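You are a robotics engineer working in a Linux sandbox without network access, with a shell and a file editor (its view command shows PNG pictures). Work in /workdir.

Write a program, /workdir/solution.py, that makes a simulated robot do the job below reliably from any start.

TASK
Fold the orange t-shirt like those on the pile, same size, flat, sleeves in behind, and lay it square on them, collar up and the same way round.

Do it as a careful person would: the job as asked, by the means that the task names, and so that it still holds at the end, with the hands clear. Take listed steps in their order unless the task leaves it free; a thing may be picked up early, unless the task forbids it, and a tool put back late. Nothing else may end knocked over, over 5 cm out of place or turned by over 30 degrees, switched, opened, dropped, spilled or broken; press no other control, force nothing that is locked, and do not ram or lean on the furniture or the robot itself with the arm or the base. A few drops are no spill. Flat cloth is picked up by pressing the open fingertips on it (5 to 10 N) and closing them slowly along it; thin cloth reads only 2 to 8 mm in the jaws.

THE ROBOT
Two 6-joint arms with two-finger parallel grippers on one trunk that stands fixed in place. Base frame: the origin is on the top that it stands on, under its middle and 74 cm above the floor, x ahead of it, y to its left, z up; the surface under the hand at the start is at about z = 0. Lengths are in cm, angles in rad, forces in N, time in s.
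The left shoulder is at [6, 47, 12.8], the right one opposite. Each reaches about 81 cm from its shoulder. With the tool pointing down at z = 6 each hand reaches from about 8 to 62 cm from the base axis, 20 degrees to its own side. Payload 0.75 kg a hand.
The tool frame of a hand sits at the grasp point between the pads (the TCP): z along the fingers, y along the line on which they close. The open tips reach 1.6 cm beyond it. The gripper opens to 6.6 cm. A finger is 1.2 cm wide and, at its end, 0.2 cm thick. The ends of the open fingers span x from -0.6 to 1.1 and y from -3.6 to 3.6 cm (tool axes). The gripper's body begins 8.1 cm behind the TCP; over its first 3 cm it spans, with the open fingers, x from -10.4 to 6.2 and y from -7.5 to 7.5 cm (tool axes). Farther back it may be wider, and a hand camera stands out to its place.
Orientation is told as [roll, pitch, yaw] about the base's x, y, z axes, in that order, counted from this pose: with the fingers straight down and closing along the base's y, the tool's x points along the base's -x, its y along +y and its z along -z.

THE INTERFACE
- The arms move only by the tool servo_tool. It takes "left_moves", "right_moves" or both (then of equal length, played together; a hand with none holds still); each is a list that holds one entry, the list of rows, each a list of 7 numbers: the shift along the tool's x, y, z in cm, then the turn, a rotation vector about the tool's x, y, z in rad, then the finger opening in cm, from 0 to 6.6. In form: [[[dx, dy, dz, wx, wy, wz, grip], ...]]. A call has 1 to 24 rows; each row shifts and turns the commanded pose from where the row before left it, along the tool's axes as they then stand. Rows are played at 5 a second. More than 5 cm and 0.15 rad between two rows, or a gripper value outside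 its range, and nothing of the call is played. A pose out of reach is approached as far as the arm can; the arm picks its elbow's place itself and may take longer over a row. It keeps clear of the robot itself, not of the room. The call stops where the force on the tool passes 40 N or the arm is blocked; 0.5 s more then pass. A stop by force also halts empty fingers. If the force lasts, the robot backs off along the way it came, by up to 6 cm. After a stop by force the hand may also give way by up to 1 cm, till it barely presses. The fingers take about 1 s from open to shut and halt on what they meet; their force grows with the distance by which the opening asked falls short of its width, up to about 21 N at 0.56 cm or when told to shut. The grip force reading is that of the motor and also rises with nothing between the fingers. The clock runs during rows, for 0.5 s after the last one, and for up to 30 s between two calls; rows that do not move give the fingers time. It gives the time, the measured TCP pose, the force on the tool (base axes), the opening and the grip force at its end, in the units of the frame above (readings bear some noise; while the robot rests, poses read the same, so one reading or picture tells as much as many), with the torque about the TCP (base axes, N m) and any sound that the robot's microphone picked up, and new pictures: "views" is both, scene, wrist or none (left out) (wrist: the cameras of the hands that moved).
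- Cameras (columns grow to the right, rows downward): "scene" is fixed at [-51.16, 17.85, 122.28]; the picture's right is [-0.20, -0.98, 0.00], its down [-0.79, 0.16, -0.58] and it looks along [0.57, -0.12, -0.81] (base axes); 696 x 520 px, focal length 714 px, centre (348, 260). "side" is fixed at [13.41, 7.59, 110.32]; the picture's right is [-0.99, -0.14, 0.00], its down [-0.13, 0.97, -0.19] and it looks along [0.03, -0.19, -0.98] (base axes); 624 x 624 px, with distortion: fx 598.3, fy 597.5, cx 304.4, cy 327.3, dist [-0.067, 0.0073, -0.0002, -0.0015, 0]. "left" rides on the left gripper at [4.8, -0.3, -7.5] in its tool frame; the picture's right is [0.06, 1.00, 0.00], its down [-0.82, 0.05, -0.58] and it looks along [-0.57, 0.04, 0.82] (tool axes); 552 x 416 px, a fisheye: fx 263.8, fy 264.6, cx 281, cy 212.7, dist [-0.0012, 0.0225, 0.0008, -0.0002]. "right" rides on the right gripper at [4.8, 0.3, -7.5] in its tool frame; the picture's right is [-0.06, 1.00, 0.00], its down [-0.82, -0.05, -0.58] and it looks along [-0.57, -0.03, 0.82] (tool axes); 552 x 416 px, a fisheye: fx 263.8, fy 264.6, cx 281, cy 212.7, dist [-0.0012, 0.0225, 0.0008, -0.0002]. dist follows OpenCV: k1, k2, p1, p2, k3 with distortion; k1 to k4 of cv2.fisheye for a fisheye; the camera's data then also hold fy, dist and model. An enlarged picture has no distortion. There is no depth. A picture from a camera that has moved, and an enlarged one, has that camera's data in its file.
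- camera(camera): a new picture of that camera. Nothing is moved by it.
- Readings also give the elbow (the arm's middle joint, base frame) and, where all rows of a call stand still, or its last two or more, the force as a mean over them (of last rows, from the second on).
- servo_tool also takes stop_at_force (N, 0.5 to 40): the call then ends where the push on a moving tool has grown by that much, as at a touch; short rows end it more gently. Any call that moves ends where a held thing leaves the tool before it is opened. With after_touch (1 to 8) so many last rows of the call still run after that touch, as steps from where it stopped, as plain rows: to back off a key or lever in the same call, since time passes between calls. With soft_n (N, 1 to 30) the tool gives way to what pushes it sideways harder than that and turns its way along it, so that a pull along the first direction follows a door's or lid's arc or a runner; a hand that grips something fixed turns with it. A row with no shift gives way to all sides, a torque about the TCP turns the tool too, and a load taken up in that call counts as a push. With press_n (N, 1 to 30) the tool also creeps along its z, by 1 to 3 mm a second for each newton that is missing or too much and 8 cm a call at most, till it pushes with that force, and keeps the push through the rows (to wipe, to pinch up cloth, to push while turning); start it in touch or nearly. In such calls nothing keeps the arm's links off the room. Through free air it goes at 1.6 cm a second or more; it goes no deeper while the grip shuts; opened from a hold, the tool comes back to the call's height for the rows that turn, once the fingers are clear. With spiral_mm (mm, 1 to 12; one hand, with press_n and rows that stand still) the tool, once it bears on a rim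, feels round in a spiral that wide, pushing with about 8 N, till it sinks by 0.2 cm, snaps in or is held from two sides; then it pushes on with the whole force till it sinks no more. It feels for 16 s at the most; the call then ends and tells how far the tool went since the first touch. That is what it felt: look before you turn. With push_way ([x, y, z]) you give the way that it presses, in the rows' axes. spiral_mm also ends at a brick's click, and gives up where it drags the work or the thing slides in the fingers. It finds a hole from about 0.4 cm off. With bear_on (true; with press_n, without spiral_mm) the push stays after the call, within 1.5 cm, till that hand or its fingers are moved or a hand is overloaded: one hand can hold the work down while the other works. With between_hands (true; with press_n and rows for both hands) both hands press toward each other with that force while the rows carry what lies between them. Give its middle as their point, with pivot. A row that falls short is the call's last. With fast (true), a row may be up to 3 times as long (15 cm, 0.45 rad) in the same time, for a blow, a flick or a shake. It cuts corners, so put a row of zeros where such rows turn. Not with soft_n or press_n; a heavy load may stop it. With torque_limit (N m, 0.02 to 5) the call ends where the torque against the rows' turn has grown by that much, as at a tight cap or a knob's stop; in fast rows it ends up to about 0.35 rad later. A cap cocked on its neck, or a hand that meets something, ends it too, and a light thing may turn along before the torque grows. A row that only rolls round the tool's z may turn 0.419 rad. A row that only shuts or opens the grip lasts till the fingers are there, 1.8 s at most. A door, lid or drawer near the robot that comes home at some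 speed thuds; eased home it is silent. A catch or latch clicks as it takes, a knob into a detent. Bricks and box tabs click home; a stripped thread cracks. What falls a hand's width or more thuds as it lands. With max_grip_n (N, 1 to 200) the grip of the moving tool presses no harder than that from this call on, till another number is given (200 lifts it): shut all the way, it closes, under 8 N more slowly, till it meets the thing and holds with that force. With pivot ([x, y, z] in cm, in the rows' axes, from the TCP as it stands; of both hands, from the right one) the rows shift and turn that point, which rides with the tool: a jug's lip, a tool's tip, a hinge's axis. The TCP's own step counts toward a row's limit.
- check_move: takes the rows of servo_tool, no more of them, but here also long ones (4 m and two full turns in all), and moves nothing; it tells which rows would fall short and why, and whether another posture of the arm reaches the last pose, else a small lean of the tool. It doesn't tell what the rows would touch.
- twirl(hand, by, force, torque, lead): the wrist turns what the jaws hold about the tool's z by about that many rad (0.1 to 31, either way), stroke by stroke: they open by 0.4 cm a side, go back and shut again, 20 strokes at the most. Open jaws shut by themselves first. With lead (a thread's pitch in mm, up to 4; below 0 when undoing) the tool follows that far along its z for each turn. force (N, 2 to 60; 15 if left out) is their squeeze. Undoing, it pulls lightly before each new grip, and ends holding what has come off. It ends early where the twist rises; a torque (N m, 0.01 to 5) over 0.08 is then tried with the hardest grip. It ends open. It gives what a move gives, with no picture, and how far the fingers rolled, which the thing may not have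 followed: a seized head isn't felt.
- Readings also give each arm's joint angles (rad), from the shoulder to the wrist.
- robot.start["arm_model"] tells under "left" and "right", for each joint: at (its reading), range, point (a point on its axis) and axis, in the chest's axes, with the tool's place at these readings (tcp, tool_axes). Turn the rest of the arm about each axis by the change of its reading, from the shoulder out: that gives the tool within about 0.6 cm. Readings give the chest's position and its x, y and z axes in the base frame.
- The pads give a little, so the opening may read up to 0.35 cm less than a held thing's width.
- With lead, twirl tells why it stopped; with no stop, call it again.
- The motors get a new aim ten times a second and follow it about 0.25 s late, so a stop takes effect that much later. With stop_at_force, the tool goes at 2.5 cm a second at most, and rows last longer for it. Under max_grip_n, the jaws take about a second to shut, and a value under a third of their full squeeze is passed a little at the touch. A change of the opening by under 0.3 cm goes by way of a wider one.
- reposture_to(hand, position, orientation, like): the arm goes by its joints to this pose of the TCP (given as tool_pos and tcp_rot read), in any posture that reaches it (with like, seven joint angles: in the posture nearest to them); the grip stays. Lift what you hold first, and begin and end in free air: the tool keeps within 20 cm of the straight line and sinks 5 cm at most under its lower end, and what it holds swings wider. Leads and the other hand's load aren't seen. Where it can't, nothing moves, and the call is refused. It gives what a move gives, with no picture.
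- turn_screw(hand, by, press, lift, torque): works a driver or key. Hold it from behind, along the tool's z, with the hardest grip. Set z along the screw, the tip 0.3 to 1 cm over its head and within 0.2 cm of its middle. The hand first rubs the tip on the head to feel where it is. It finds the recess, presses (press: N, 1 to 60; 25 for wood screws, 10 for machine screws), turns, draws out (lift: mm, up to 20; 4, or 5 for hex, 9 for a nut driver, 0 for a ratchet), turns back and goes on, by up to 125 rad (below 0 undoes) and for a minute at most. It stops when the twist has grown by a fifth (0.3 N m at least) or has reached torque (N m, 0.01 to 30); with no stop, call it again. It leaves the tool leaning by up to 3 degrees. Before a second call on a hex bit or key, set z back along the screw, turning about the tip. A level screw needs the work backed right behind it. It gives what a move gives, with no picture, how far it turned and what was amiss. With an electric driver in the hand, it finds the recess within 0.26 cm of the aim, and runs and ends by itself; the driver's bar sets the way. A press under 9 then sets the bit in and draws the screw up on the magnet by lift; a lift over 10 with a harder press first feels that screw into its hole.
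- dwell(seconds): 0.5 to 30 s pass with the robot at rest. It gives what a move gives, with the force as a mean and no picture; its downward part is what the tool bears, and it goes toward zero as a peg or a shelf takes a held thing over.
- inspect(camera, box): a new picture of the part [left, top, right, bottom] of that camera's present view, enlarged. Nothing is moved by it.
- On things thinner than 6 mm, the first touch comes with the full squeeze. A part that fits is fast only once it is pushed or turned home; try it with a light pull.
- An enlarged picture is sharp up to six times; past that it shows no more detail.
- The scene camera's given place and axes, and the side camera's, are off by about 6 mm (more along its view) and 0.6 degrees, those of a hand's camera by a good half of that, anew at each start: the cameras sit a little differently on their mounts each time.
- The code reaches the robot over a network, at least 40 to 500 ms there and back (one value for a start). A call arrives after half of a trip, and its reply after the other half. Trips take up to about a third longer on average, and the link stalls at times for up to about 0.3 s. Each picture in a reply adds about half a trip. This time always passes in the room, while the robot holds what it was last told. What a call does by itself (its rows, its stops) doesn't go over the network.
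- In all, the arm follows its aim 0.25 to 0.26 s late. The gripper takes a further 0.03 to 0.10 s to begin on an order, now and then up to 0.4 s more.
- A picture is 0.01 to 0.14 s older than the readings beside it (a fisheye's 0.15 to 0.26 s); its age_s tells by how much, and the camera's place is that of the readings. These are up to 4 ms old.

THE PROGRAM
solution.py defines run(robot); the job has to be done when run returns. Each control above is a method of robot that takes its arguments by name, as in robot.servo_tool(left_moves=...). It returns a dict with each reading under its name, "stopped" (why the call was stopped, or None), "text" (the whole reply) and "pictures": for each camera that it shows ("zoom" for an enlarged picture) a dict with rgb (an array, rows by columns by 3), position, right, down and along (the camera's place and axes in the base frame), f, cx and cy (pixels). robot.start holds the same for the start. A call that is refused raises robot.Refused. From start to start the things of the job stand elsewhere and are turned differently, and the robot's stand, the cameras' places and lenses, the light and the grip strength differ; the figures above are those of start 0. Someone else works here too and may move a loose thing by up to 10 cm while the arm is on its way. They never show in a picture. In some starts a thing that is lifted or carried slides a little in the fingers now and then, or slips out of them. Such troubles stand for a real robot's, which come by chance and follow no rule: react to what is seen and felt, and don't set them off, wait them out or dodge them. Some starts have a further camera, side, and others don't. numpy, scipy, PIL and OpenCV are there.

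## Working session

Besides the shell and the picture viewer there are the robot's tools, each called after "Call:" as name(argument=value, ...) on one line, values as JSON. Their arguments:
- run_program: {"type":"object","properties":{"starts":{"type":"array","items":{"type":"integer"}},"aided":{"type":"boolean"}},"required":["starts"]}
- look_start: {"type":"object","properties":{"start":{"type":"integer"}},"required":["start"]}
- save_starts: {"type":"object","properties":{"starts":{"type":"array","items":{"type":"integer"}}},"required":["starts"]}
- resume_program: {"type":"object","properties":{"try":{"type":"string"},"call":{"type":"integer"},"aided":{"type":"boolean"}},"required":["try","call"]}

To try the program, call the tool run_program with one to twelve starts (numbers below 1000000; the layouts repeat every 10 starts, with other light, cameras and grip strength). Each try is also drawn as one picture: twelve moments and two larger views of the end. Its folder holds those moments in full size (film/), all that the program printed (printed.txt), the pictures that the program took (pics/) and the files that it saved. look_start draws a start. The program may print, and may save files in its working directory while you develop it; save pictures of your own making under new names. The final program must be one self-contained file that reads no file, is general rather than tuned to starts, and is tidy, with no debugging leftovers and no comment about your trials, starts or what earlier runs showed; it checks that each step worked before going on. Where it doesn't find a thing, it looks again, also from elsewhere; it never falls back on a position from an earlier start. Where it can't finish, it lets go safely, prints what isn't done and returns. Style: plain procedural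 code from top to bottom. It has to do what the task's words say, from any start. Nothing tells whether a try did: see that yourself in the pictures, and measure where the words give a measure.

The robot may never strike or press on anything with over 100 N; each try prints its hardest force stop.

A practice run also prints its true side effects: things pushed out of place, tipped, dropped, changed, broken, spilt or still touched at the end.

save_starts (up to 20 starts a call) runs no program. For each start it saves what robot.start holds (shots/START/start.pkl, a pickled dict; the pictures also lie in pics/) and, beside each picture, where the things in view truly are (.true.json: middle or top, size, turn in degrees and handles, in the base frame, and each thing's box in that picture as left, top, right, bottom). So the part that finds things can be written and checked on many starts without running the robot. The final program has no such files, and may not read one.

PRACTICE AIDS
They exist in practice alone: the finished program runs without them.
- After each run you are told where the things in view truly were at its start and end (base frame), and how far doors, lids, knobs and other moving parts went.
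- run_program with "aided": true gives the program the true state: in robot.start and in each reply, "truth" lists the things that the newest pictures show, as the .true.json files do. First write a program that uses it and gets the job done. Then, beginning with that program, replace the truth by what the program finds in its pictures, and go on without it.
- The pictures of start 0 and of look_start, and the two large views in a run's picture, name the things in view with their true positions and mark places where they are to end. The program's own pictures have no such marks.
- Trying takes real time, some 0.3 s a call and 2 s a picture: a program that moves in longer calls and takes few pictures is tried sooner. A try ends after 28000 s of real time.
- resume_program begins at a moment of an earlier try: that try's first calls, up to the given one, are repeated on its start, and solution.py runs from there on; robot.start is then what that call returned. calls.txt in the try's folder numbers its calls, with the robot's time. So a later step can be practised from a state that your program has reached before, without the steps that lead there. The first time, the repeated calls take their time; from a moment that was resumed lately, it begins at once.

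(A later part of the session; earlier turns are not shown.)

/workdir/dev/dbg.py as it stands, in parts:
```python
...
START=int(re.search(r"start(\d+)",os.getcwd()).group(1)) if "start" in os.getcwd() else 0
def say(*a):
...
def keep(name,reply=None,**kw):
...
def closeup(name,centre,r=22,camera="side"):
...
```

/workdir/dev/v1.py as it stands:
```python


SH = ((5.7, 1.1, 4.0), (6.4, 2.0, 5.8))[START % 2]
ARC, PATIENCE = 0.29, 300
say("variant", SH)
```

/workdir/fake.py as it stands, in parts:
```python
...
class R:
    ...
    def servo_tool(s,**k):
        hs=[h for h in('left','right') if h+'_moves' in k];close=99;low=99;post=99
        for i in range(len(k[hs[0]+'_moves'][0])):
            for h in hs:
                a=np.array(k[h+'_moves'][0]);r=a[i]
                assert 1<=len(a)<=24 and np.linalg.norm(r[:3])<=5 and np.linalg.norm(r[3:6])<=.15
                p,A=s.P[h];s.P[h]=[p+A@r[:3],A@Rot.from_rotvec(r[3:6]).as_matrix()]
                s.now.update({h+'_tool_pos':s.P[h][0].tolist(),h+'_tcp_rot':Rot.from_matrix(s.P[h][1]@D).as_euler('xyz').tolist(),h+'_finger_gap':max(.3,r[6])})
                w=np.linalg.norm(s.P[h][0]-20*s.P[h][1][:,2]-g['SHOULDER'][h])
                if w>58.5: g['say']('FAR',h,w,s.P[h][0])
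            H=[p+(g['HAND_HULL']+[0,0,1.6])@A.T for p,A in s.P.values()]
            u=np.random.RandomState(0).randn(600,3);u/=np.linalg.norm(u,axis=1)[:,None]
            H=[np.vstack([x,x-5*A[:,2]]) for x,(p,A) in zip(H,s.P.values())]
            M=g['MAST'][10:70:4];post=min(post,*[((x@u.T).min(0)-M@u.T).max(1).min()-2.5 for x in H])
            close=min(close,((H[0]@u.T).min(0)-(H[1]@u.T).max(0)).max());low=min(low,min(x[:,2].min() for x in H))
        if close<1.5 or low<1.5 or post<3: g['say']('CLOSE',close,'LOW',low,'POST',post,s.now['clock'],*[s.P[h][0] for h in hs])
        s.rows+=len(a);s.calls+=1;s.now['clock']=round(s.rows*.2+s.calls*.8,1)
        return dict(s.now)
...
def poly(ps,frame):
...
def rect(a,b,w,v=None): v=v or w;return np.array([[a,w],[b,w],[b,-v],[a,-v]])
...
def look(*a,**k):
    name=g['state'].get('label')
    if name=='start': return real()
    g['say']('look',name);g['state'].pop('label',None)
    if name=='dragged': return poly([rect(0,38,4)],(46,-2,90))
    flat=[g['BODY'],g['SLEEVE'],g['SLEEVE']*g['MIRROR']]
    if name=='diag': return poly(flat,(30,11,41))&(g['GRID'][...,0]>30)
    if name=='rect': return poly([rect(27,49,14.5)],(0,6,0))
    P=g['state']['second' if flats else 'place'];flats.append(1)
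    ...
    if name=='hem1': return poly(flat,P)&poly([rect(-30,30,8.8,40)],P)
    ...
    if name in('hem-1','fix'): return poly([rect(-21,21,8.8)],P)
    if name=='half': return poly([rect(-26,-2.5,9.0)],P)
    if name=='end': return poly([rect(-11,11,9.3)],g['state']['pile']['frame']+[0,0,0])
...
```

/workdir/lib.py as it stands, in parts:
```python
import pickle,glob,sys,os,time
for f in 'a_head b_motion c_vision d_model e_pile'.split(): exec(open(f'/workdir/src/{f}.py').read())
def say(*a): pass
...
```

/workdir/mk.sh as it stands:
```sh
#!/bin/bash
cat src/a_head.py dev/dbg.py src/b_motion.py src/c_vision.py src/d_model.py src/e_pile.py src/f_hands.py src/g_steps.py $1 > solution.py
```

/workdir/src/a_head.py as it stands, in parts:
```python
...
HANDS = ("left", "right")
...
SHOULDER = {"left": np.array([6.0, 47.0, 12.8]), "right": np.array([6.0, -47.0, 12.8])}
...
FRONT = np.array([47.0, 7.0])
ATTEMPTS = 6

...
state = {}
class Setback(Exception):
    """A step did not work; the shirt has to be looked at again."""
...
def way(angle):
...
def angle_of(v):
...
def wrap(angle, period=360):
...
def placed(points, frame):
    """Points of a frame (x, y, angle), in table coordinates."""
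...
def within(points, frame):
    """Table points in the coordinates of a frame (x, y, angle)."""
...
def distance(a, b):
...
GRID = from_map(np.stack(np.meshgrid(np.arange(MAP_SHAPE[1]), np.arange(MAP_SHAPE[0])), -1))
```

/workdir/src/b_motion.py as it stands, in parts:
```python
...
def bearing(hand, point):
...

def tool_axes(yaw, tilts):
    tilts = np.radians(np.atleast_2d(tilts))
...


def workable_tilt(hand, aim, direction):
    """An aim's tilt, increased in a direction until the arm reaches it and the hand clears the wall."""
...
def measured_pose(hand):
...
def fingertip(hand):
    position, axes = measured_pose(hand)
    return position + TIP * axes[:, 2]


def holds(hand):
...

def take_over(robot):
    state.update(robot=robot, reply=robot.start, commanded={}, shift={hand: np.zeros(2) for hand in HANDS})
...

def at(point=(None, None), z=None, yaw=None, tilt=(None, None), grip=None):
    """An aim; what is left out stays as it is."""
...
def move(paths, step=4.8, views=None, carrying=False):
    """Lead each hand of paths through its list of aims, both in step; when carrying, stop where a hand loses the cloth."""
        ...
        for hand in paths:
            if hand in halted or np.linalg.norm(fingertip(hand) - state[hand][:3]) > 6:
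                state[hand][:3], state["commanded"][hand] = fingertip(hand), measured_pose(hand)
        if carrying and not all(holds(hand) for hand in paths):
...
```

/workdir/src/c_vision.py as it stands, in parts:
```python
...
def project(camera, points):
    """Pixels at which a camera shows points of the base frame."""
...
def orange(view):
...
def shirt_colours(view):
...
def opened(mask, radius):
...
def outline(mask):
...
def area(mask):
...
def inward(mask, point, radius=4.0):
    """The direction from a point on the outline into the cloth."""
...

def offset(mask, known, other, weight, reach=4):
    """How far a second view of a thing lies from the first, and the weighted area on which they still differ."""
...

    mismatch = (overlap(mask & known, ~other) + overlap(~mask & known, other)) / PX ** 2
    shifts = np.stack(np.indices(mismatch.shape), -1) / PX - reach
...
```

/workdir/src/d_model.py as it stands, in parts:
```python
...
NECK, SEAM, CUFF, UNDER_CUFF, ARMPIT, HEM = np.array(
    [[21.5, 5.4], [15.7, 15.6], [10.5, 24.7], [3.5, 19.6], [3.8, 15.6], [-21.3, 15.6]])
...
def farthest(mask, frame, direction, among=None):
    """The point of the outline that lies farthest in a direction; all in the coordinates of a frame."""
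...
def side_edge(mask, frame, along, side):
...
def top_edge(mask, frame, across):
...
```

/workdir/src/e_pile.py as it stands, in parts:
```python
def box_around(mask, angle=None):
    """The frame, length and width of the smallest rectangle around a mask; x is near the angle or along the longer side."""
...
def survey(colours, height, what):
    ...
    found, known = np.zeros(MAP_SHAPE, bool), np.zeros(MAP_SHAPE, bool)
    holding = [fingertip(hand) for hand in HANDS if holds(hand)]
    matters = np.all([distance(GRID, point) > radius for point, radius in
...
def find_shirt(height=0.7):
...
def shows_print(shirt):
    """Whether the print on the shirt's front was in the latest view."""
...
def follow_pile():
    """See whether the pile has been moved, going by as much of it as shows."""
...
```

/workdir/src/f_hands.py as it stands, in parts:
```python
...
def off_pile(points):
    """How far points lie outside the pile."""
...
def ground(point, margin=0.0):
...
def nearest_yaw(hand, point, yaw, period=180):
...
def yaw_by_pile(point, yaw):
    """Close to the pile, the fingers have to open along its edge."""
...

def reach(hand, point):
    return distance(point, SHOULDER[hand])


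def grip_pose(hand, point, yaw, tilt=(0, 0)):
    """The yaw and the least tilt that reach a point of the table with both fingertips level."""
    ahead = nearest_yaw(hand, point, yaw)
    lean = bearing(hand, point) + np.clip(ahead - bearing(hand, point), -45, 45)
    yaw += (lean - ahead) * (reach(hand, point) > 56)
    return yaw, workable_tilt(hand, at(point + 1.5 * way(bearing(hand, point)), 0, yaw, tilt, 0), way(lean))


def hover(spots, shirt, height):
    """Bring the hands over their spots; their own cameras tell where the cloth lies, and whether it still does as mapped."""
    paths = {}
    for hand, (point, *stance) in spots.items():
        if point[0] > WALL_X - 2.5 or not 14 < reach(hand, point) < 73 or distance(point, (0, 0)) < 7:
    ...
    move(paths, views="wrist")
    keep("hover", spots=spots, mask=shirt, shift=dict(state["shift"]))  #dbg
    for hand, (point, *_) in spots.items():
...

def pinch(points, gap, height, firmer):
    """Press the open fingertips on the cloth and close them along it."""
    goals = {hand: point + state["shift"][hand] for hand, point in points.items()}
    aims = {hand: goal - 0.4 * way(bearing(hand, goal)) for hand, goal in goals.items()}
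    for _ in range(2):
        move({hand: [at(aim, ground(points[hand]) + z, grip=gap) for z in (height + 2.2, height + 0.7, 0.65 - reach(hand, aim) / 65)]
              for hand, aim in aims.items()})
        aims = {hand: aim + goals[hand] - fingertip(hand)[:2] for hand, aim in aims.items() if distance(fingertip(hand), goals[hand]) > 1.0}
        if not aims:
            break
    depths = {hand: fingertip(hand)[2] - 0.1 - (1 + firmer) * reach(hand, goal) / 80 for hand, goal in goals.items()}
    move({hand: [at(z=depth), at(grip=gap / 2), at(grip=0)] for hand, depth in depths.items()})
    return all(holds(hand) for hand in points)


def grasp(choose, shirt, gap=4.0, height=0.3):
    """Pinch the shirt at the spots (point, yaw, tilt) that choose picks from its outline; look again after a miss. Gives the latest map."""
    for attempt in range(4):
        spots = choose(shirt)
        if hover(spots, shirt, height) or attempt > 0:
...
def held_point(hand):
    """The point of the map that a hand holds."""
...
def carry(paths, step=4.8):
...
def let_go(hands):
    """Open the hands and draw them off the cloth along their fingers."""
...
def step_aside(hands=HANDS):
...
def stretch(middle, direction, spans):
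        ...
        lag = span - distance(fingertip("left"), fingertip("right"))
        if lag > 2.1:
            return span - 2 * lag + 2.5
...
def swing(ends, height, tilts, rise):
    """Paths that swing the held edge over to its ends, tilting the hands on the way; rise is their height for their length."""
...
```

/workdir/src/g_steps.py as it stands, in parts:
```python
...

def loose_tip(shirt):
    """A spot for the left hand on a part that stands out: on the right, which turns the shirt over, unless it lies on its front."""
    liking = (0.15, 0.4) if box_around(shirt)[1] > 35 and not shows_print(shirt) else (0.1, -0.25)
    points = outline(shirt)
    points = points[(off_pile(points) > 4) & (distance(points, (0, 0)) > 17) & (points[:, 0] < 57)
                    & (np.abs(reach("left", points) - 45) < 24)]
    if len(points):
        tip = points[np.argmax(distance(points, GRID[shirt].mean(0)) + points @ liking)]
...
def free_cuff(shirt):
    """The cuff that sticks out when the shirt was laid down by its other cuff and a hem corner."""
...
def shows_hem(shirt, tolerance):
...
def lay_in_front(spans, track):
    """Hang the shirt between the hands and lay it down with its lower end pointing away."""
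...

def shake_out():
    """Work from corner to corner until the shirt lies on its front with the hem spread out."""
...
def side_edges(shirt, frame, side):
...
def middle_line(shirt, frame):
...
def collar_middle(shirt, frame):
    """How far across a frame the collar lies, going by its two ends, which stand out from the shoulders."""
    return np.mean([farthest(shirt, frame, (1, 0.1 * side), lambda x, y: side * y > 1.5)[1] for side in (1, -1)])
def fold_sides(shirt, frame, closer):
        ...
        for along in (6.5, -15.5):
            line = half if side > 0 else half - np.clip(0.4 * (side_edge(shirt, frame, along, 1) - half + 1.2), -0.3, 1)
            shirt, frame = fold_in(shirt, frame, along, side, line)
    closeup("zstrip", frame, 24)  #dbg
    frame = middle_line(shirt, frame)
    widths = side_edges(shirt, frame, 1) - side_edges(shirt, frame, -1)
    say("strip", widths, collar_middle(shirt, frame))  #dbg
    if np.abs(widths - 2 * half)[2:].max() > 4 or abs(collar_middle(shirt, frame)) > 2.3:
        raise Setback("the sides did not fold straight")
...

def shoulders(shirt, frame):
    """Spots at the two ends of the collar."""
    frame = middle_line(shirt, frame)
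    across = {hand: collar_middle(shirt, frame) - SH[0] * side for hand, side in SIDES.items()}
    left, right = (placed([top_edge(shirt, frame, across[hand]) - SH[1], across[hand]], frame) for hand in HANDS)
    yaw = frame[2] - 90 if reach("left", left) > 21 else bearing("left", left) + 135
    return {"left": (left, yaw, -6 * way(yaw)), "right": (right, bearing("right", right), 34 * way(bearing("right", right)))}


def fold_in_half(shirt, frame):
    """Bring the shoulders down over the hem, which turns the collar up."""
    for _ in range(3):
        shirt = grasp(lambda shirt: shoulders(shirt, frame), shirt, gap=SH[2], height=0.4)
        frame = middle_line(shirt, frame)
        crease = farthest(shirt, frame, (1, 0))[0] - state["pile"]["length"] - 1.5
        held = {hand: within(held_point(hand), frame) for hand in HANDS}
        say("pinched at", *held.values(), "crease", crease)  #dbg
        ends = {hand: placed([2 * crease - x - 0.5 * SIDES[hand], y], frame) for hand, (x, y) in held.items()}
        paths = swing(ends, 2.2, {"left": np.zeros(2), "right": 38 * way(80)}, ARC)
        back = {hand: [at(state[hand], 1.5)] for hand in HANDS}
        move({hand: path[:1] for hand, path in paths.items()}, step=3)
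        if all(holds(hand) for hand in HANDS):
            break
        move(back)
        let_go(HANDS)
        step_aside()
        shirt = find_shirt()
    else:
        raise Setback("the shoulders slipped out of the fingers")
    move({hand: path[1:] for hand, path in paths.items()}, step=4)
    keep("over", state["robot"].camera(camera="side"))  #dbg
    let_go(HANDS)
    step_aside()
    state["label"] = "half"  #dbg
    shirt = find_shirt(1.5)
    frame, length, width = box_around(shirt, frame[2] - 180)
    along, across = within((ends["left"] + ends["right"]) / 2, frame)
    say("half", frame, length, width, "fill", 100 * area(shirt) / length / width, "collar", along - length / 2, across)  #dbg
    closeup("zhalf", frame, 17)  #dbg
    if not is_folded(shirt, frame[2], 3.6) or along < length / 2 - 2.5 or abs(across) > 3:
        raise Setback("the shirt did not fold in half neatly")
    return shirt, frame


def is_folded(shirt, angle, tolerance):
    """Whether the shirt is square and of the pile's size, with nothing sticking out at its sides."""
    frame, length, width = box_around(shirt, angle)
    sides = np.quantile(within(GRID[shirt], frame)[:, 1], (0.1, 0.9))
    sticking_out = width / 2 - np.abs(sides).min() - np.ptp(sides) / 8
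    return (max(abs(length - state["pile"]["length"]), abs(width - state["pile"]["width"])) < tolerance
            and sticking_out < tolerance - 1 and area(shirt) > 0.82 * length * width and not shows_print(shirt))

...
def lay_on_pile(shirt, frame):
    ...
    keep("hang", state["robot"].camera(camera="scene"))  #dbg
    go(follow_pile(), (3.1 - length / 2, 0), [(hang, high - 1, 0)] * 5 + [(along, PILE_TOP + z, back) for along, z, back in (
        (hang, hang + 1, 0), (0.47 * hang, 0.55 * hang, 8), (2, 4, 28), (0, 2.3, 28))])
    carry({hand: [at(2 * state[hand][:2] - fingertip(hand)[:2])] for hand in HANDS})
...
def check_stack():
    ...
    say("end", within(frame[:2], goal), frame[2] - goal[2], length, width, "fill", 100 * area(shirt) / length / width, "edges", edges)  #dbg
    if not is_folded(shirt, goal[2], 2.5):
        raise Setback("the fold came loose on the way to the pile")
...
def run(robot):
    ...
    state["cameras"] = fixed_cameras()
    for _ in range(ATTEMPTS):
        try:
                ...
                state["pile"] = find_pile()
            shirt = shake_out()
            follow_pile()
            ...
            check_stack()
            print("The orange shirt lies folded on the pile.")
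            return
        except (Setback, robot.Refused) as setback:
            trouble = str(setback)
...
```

View /workdir/v/a.png

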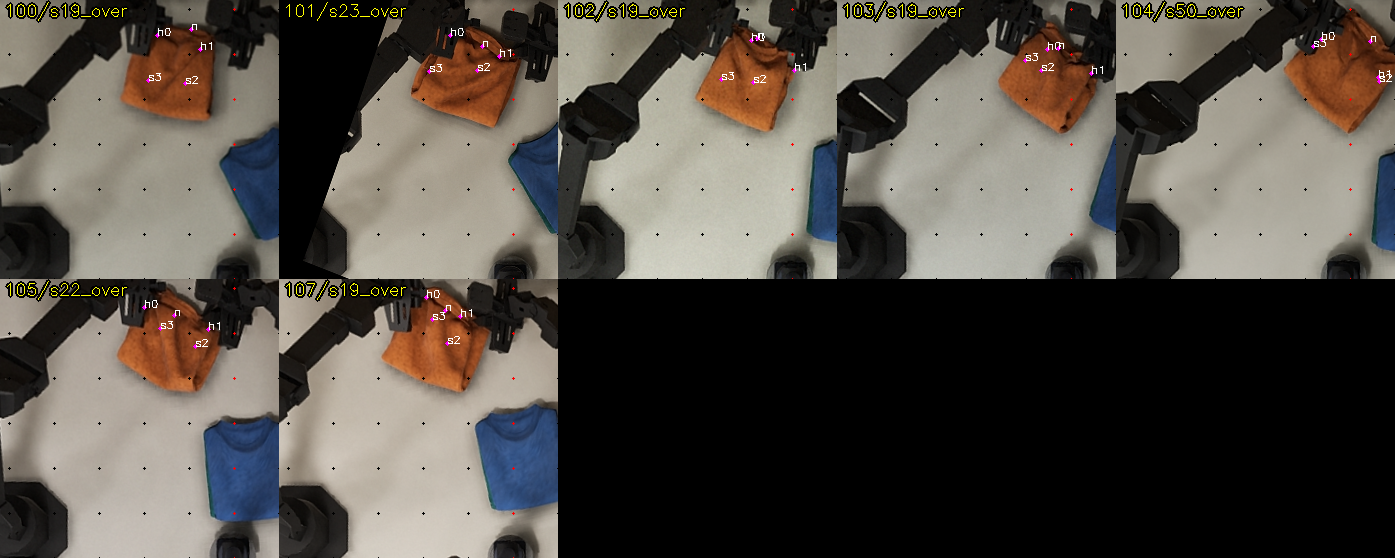

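```bash
cd /workdir && cat sub.py && cat > /tmp/e1.py <<'E'
import sys; sys.path.insert(0,'/workdir')
import re
def sub(f,a,b):
    p='/workdir/'+('src/' if '/' not in f else '')+f+'.py';s=open(p).read();assert s.count(a)==1,(f,a,s.count(a));open(p,'w').write(s.replace(a,b))
def func(f,name,new):
    p='/workdir/src/'+f+'.py';s=open(p).read()
    m=re.search(r'^def '+name+r'\(.*?(?=^def |^# -----|\Z)',s,re.S|re.M);assert m,name
    open(p,'w').write(s[:m.start()]+(new.strip('\n')+'\n\n\n' if new else '')+s[m.end():])
E
cp /tmp/e1.py ed.py
cat > /tmp/e2.py <<'E'
from ed import *
sub('b_motion','''def take_over(robot):''','''def command_read_off(hand):
    """The commanded pose that goes with the measured one: the soft arm sags the more, the farther it reaches."""
    position, axes = measured_pose(hand)
    return position + (0, 0, np.interp(reach(hand, position), (45, 70), (0.2, 1.2))), axes


def mend_command(hand):
    """Stops shift the commanded pose unseen; a hand at rest in free air shows by how much."""
    (position, axes), (told, told_axes) = command_read_off(hand), state["commanded"][hand]
    turn = Rotation.from_matrix(axes @ told_axes.T).as_rotvec()
    state["commanded"][hand] = (position - np.clip(position - told, (-0.6, -0.6, -0.3), (0.6, 0.6, 0.3)),
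                                Rotation.from_rotvec(turn - np.clip(turn, -0.025, 0.025)).as_matrix() @ told_axes)


def take_over(robot):''')
sub('b_motion','''        position, axes = measured_pose(hand)
        state["commanded"][hand] = position + [0, 0, 0.5], axes
''','''        position, axes = state["commanded"][hand] = command_read_off(hand)
''')
sub('b_motion','''            if hand in halted or np.linalg.norm(fingertip(hand) - state[hand][:3]) > 6:
                state[hand][:3], state["commanded"][hand] = fingertip(hand), measured_pose(hand)''','''            if hand in halted or np.linalg.norm(fingertip(hand) - state[hand][:3]) > 8:
                state[hand][:3], state["commanded"][hand] = fingertip(hand), command_read_off(hand)''')
sub('b_motion','''def tool_axes(yaw, tilts):''','''def reach(hand, point):
    return distance(point, SHOULDER[hand])


def other(hand):
    return HANDS[hand == "left"]


def tool_axes(yaw, tilts):''')
func('f_hands','reach','')
func('f_hands','grip_pose','''
def grip_pose(hand, point, yaw, tilt=(0, 0)):
    """The yaw and the least tilt that reach a point of the table with both fingertips level."""
    aside = wrap(yaw - bearing(hand, point), 180)
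    for limit in (45, 20, 0):
        lean = np.clip(aside, -limit, limit)
        turned = yaw + (lean - aside) * (reach(hand, point) > 56 or limit < 45)
        needed = workable_tilt(hand, at(point + 1.5 * way(bearing(hand, point)), 0, turned, tilt, 0), way(bearing(hand, point) + lean))
        if np.linalg.norm(needed) < 54:
            return turned, needed
    raise Setback("the shirt lies out of reach")
''')
sub('f_hands','''    keep("hover", spots''','''    for hand in spots:
        mend_command(hand)
    keep("hover", spots''')
func('f_hands','pinch','''
def pinch(points, gap, height, firmer):
    """Press the open fingertips on the cloth and close them along it."""
    goals = {hand: point + state["shift"][hand] for hand, point in points.items()}
    aims = {hand: goal - 0.4 * way(bearing(hand, goal)) for hand, goal in goals.items()}
    for _ in range(2):
        move({hand: [at(aim, ground(points[hand]) + z, grip=gap) for z in (height + 2.2, height + 0.7, 0.65 - reach(hand, aim) / 65)]
              for hand, aim in aims.items()})
        aims = {hand: aim + goals[hand] - fingertip(hand)[:2] for hand, aim in aims.items() if distance(fingertip(hand), goals[hand]) > 1.0}
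        if not aims:
            break
    for _ in range(2):
        loose = [hand for hand in points if state["reply"][hand + "_ft_force"][2] < 5]
        if loose:
            move({hand: [at(z=state[hand][2] - 0.2 - reach(hand, points[hand]) / 150), at()] for hand in loose})
    depths = {hand: fingertip(hand)[2] - 0.1 - (1 + firmer) * reach(hand, goal) / 80 for hand, goal in goals.items()}
    move({hand: [at(z=depth), at(grip=gap / 2), at(grip=0)] for hand, depth in depths.items()})
    return all(holds(hand) for hand in points)
''')
sub('f_hands','''    """Pinch the shirt at the spots (point, yaw, tilt) that choose picks from its outline; look again after a miss. Gives the latest map."""''',
'''    """Pinch the shirt at the spots (point, yaw, tilt) that choose picks on its map; look again after a miss. Gives the latest map."""''')
sub('f_hands','if lag > 2.1:','if lag > 1.7:')

func('g_steps','loose_tip','''
def within_reach(hand, points):
    return (np.abs(reach(hand, points) - 45) < 24) & (distance(points, (0, 0)) > 17) & (points[:, 0] < 58)


def tip_spot(hand, shirt, tip, period=180):
    point = tip + 2 * inward(shirt, tip)
    yaw = nearest_yaw(hand, point, angle_of(point - tip), period)
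    return {hand: (point, nearest_yaw(hand, point, yaw_by_pile(point, yaw)))}


def loose_tip(shirt, turn_over):
    """A spot on a part that stands out. The left hand turns the shirt over if it takes it from the right."""
    for hand in HANDS:
        points = outline(shirt)
        points = points[within_reach(hand, points) & (off_pile(points) > 4)]
        if len(points):
            liking = points @ ((0.1, -0.25) if turn_over else (0.15, 0.4))
            return tip_spot(hand, shirt, points[np.argmax(distance(points, GRID[shirt].mean(0)) + liking)])
    pile = state["pile"]
    points = GRID[opened(shirt, 1.5) & (off_pile(GRID) < -2.5)]
    if not len(points):
        raise Setback("the shirt lies out of reach")
    shoulder = placed([pile["length"] / 2, pile["width"] / 2 - 4.5], pile["frame"])
    return {"left": (points[np.argmin(distance(points, shoulder))], pile["frame"][2])}
''')
func('g_steps','far_end','''
def far_end(shirt, hand):
    """A spot on the end that lies farthest from the other hand."""
    points = outline(shirt)
    return tip_spot(hand, shirt, points[np.argmax(distance(points, state[other(hand)]))], 90)


def draw_out(hand):
    """Lift the shirt with one hand, lay it in a line across the table and take its lowest corner with the other."""
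    start = state[hand][:2]
    track = {"left": [at([38, 12], 42), at([44, -5], 50, -50, (0, 0)), at([47, 3], 43), at([48, 21], 18), at([48, 37], 3, -30, 30 * way(-15))],
             "right": [at([44, -2], 42), at([44, 13], 50, 50, (0, 0)), at([47, 5], 43), at([48, -13], 18), at([48, -25], 8, 30, 30 * way(15))]}
    move({hand: [at(start + 0.2 * (FRONT - start), 22), *track[hand]]}, carrying=holds(hand))
    state["label"] = "dragged"  #dbg
    grasp(lambda shirt: far_end(shirt, other(hand)), find_shirt())


def snagged(hand):
    """Whether cloth hangs on the fingers of an open hand."""
    camera = state["robot"].camera(camera=hand)["pictures"][hand]
    _, axes = measured_pose(hand)
    beside = [fingertip(hand) + axes @ (0, y, 1) for y in np.arange(-4.5, 4.6, 0.5)]
    columns, rows = np.round(project(camera, beside)).astype(int).T
    return shirt_colours(camera["rgb"])[rows, columns].sum() > 1
''')
sub('g_steps','''    points = outline(shirt)
    tip = points[np.argmin(distance(points, placed([5, 23.5 * side], frame)))]
    point = tip + 2 * inward(shirt, tip)
    return {hand: (point, bearing(hand, point))}''','''    points = outline(shirt)
    return tip_spot(hand, shirt, points[np.argmin(distance(points, placed([5, 23.5 * side], frame)))], 1)''')
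func('g_steps','shake_out','''
def shake_out(handled):
    """Work from corner to corner until the shirt lies on its front with the hem spread out."""
    caught = [hand for hand in HANDS if handled and snagged(hand)]
    turn_over = False
    if not caught:
        state["label"] = "start"  #dbg
        shirt = find_shirt()
        turn_over = not handled or shows_print(shirt)
        grasp(lambda shirt: loose_tip(shirt, turn_over), shirt, gap=5, height=1.0)
        caught = [hand for hand in HANDS if holds(hand)]
    say("shake", caught, turn_over)  #dbg
    if not handled:
        state["shift"][other(caught[0])] = state["shift"][caught[0]]
    draw_out(caught[0])
    if not turn_over:
        let_go(caught[:1])
        step_aside(caught[:1])
        draw_out(other(caught[0]))
    lay_in_front((43, 46, 48, 50, 52), [(24, 30, 0), (24, 27, 0), (19, 22, 0), (12.5, 14, 0), (4, 4.5, 0), (1, 2, 0)])
    state["label"] = "diag"  #dbg
    shirt = find_shirt()
    if not shows_hem(shirt, 22):
        let_go(free_cuff(shirt))
        grasp(free_cuff, shirt)
    lay_in_front((41, 43.5), [(24, 35, 0)] * 3 + [(23, 33, 0), (5, 17, 0), (1, 8, 0), (0, 2, 0)])
    let_go(HANDS)
    step_aside()
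    state["label"] = "rect"  #dbg
    shirt = find_shirt()
    if not shows_hem(shirt, 34) or shows_print(shirt):
        raise Setback("the shirt did not open out on its front")
    return shirt
''')
sub('g_steps','''half - np.clip(0.4 * (side_edge(shirt, frame, along, 1) - half + 1.2), -0.3, 1)''','''half - np.clip(0.4 * (side_edge(shirt, frame, along, 1) - half + 1.2 - (along > 0)), -0.5, 1)''')
sub('g_steps','''    frame = middle_line(shirt, frame)
    widths = side_edges(shirt, frame, 1) - side_edges(shirt, frame, -1)
    say("strip", widths, collar_middle(shirt, frame))  #dbg
    if np.abs(widths - 2 * half)[2:].max() > 4 or abs(collar_middle(shirt, frame)) > 2.3:''','''    neck, frame = placed([NECK[0], 0], frame), middle_line(shirt, frame)
    widths = side_edges(shirt, frame, 1) - side_edges(shirt, frame, -1)
    say("strip", widths, collar_middle(shirt, frame), within(neck, frame)[1])  #dbg
    if np.abs(widths - 2 * half)[2:].max() > 4 or abs(collar_middle(shirt, frame) + within(neck, frame)[1]) > 4.4:''')
func('g_steps','shoulders','''
def shoulders(shirt, frame):
    """Spots beside the two ends of the collar."""
    frame = middle_line(shirt, frame)
    middle = np.mean([side_edge(shirt, frame, 14, side) for side in (1, -1)]) / 2
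    left, right = (placed([top_edge(shirt, frame, across) - 2.0, across], frame) for across in (middle - SH, middle + SH))
    yaw = frame[2] - 90 if reach("left", left) > 21 else bearing("left", left) + 135
    return {"left": (left, yaw, -6 * way(yaw)), "right": (right, bearing("right", right), 34 * way(bearing("right", right)))}


def crease_slope(shirt, frame):
    across = np.arange(-6.0, 7)
    return np.polyfit(across, [top_edge(shirt, frame, y) for y in across], 1)[0]
''')
func('g_steps','fold_in_half','''
def fold_in_half(shirt, frame):
    """Bring the shoulders down over the hem, which turns the collar up; on the way, even out the pull so that the crease runs square."""
    for _ in range(3):
        shirt = grasp(lambda shirt: shoulders(shirt, frame), shirt, gap=5.8, height=0.4)
        frame = middle_line(shirt, frame)
        crease = farthest(shirt, frame, (1, 0))[0] - state["pile"]["length"] - 0.6
        held = {hand: within(held_point(hand), frame) for hand in HANDS}
        say("pinched at", *held.values(), "crease", crease)  #dbg
        ends = {hand: placed([2 * crease - x, y], frame) for hand, (x, y) in held.items()}
        paths = swing(ends, 2.2, {"left": np.zeros(2), "right": 38 * way(80)}, 0.29)
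        back = {hand: [at(state[hand], 1.5)] for hand in HANDS}
        move({hand: path[:1] for hand, path in paths.items()}, step=3)
        if all(holds(hand) for hand in HANDS):
            break
        move(back)
        let_go(HANDS)
        step_aside()
        shirt = find_shirt()
    else:
        raise Setback("the shoulders slipped out of the fingers")
    for stage in (slice(1, 3), slice(3, 4)):
        carry({hand: path[stage] for hand, path in paths.items()}, step=4)
        state["label"] = "mid"  #dbg
        slope = crease_slope(find_shirt(1.5), frame)
        say("slope", np.degrees(slope))  #dbg
        for hand in HANDS:
            for aim in paths[hand][stage.stop:]:
                aim[:2] -= np.clip(GAIN * (stage.stop == 4) * slope * held[hand][1], -1.5, 1.5) * way(frame[2])
    move({hand: path[4:] for hand, path in paths.items()}, step=4)
    keep("over", state["robot"].camera(camera="side"))  #dbg
    let_go(HANDS)
    step_aside()
    state["label"] = "half"  #dbg
    shirt = find_shirt(1.5)
    angle = frame[2] - 180 - np.degrees(crease_slope(shirt, frame))
    say("slope", frame[2] - 180 - angle)  #dbg
    frame, length, width = box_around(shirt, angle)
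    say("half", frame, length, width, "fill", 100 * area(shirt) / length / width)  #dbg
    closeup("zhalf", frame, 17)  #dbg
    if not is_folded(shirt, angle, 4.0, 0.78):
        raise Setback("the shirt did not fold in half neatly")
    return shirt, np.array([*frame[:2], angle])
''')
sub('g_steps','def is_folded(shirt, angle, tolerance):','def is_folded(shirt, angle, tolerance, fill):')
sub('g_steps','area(shirt) > 0.82 * length','area(shirt) > fill * length')
sub('g_steps','is_folded(shirt, goal[2], 2.5)','is_folded(shirt, goal[2], 2.5, 0.85)')
sub('g_steps','for _ in range(ATTEMPTS):','for attempt in range(ATTEMPTS):')
sub('g_steps','shirt = shake_out()','shirt = shake_out(attempt > 0)')
sub('a_head','ATTEMPTS = 6','ATTEMPTS = 10')
sub('c_vision','def offset(mask, known, other, weight, reach=4):','def offset(mask, known, second_view, weight, most=4):')
s=open('/workdir/src/c_vision.py').read();i=s.index('def offset')
t=s[i:].replace('reach','most').replace('~other','~second_view').replace('known, other)','known, second_view)');open('/workdir/src/c_vision.py','w').write(s[:i]+t)
open('/workdir/dev/v1.py','w').write('''

SH = (6.2, 6.9)[START % 2]
GAIN, PATIENCE = 1.3, 300
say("variant", SH)
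''')
sub('./fake','''    if name=='half':''','''    if name=='mid': return poly([rect(-21,3,9.0)],P)
    if name=='half':''')
E
python /tmp/e2.py 2>&1 || PYTHONPATH=/workdir python /tmp/e2.py; ./mk.sh dev/v1.py; for n in 0 5 8; do python fake.py $n; grep -h "SETBACK\|FAR\|CLOSE" /tmp/f/x_start$n/log.txt | cut -c1-200; done
```

```text
def sub(f,a,b):
    s=open(f).read(); assert s.count(a)==1,(f,a,s.count(a)); open(f,'w').write(s.replace(a,b))
def cut(f,a,b,new):
    s=open(f).read(); i=s.index(a); j=s.index(b,i+1) if b else len(s); open(f,'w').write(s[:i]+new+s[j:])
The orange shirt lies folded on the pile.
ok 198.6 s cpu 2.6516059629999997
CLOSE 2.8 LOW 0.2 POST 8.3 148.2 [16.3, 32.9, 0.7] [11.1, 19.9, -2.9]
CLOSE 3.5 LOW 0.7 POST 18.2 170.2 [36.9, 23.3, -0.4] [31.1, 10.3, -2.7]
CLOSE 0.6 LOW 6.8 POST 5.2 175.0 [10.4, -7.1, 7.6] [17.0, -19.6, 6.7]
The orange shirt lies folded on the pile.
ok 207.8 s cpu 2.6756380469999996
CLOSE 4.3 LOW 0.6 POST 6.7 152.6 [17.2, 32.1, 0.7] [12.1, 17.5, -2.7]
CLOSE 3.5 LOW 0.9 POST 20.5 178.8 [38.1, 23.3, -0.5] [33.2, 9.9, -2.6]
The orange shirt lies folded on the pile.
ok 208.2 s cpu 2.556483182
CLOSE 2.4 LOW 0.6 POST 6.9 150.4 [20.1, 29.0, 0.1] [12.5, 17.5, -2.7]
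CLOSE 3.1 LOW 1.1 POST 15.6 179.2 [38.4, 15.4, -1.1] [30.0, 4.0, -2.3]
```

```bash
cd /workdir && cat > /tmp/e3.py <<'E'
from ed import *
sub('e_pile','holding = [fingertip(hand) for hand in HANDS if holds(hand)]','holding = [fingertip(hand) for hand in HANDS if state[hand][6] == 0]')
sub('g_steps','at(start + 0.2 * (FRONT - start), 22), *track','at(start + 0.2 * (FRONT - start), 22, grip=0), *track')
sub('g_steps','''            follow_pile()
            first''','''            if state["reply"]["clock"] > 250: return  #dbg
            follow_pile()
            first''')
sub('g_steps','''            print("The orange shirt lies folded on the pile.")
''','''            print("The orange shirt lies folded on the pile.")
            if FORCE: raise Setback("forced")  #dbg
''')
sub('dev/v1','GAIN, PATIENCE = 1.3, 300','GAIN, PATIENCE, FORCE = 1.3, 290, True')
sub('./fake',"h+'_finger_gap':max(.3,r[6])","h+'_finger_gap':max(.3,r[6]),h+'_ft_force':[0,0,9]")
E
PYTHONPATH=/workdir python /tmp/e3.py; ./mk.sh dev/v1.py; for n in 0 5 7 8; do python fake.py $n; grep -h "SETBACK\|FAR\|CLOSE\|^shake" /tmp/f/x_start$n/log.txt | cut -c1-100; done
```

```text
The orange shirt lies folded on the pile.
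shake ['left'] True
CLOSE 0.6 LOW 6.8 POST 5.2 153.2 [10.4, -7.1, 7.6] [17.0, -19.6, 6.7]
SETBACK forced Traceback (most recent call last):
The orange shirt lies folded on the pile.
shake ['left'] True
SETBACK forced Traceback (most recent call last):
The orange shirt lies folded on the pile.
shake ['left'] True
SETBACK forced Traceback (most recent call last):
The orange shirt lies folded on the pile.
shake ['left'] True
SETBACK forced Traceback (most recent call last):Traceback (most recent call last):
  File "/workdir/fake.py", line 58, in <module>
    t=time.process_time();r=R();g['run'](r);print('ok',r.now['clock'],'s cpu',time.process_time()-t)
                                ~~~~~~~~^^^
  File "<string>", line 1106, in run
  File "<string>", line 790, in shake_out
  File "<string>", line 758, in snagged
IndexError: index 568 is out of bounds for axis 1 with size 552
Traceback (most recent call last):
  File "/workdir/fake.py", line 58, in <module>
    t=time.process_time();r=R();g['run'](r);print('ok',r.now['clock'],'s cpu',time.process_time()-t)
                                ~~~~~~~~^^^
  File "<string>", line 1106, in run
  File "<string>", line 790, in shake_out
  File "<string>", line 758, in snagged
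IndexError: index 554 is out of bounds for axis 1 with size 552
Traceback (most recent call last):
  File "/workdir/fake.py", line 58, in <module>
    t=time.process_time();r=R();g['run'](r);print('ok',r.now['clock'],'s cpu',time.process_time()-t)
                                ~~~~~~~~^^^
  File "<string>", line 1106, in run
  File "<string>", line 790, in shake_out
  File "<string>", line 758, in snagged
IndexError: index 559 is out of bounds for axis 1 with size 552
Traceback (most recent call last):
  File "/workdir/fake.py", line 58, in <module>
    t=time.process_time();r=R();g['run'](r);print('ok',r.now['clock'],'s cpu',time.process_time()-t)
                                ~~~~~~~~^^^
  File "<string>", line 1106, in run
  File "<string>", line 790, in shake_out
  File "<string>", line 758, in snagged
IndexError: index 555 is out of bounds for axis 1 with size 552
```

```bash
cd /workdir && cat > /tmp/e3.py <<'E'
from ed import *
func('g_steps','snagged','''
def snagged(hand):
    """Whether cloth hangs on the fingers of an open hand."""
    camera = state["robot"].camera(camera=hand)["pictures"][hand]
    beyond = fingertip(hand) + np.linspace((0, -4.5, 1), (0, 4.5, 1), 19) @ measured_pose(hand)[1].T
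    return ndimage.map_coordinates(orange(camera["rgb"]), project(camera, beyond).T[::-1], order=0).sum() > 1
''')
E
PYTHONPATH=/workdir python /tmp/e3.py; ./mk.sh dev/v1.py; for n in 0 5 ; do python fake.py $n; grep -h "SETBACK\|FAR\|CLOSE\|^shake" /tmp/f/x_start$n/log.txt | cut -c1-100; done
```

```text
The orange shirt lies folded on the pile.
ok 260.8 s cpu 4.550147398
shake ['left'] True
CLOSE 0.6 LOW 6.8 POST 5.2 153.2 [10.4, -7.1, 7.6] [17.0, -19.6, 6.7]
SETBACK forced Traceback (most recent call last):
shake ['left'] False
The orange shirt lies folded on the pile.
ok 267.2 s cpu 4.662681545
shake ['left'] True
SETBACK forced Traceback (most recent call last):
shake ['left'] False
FAR right 58.5 [43.2, 11.7, 48.8]
```

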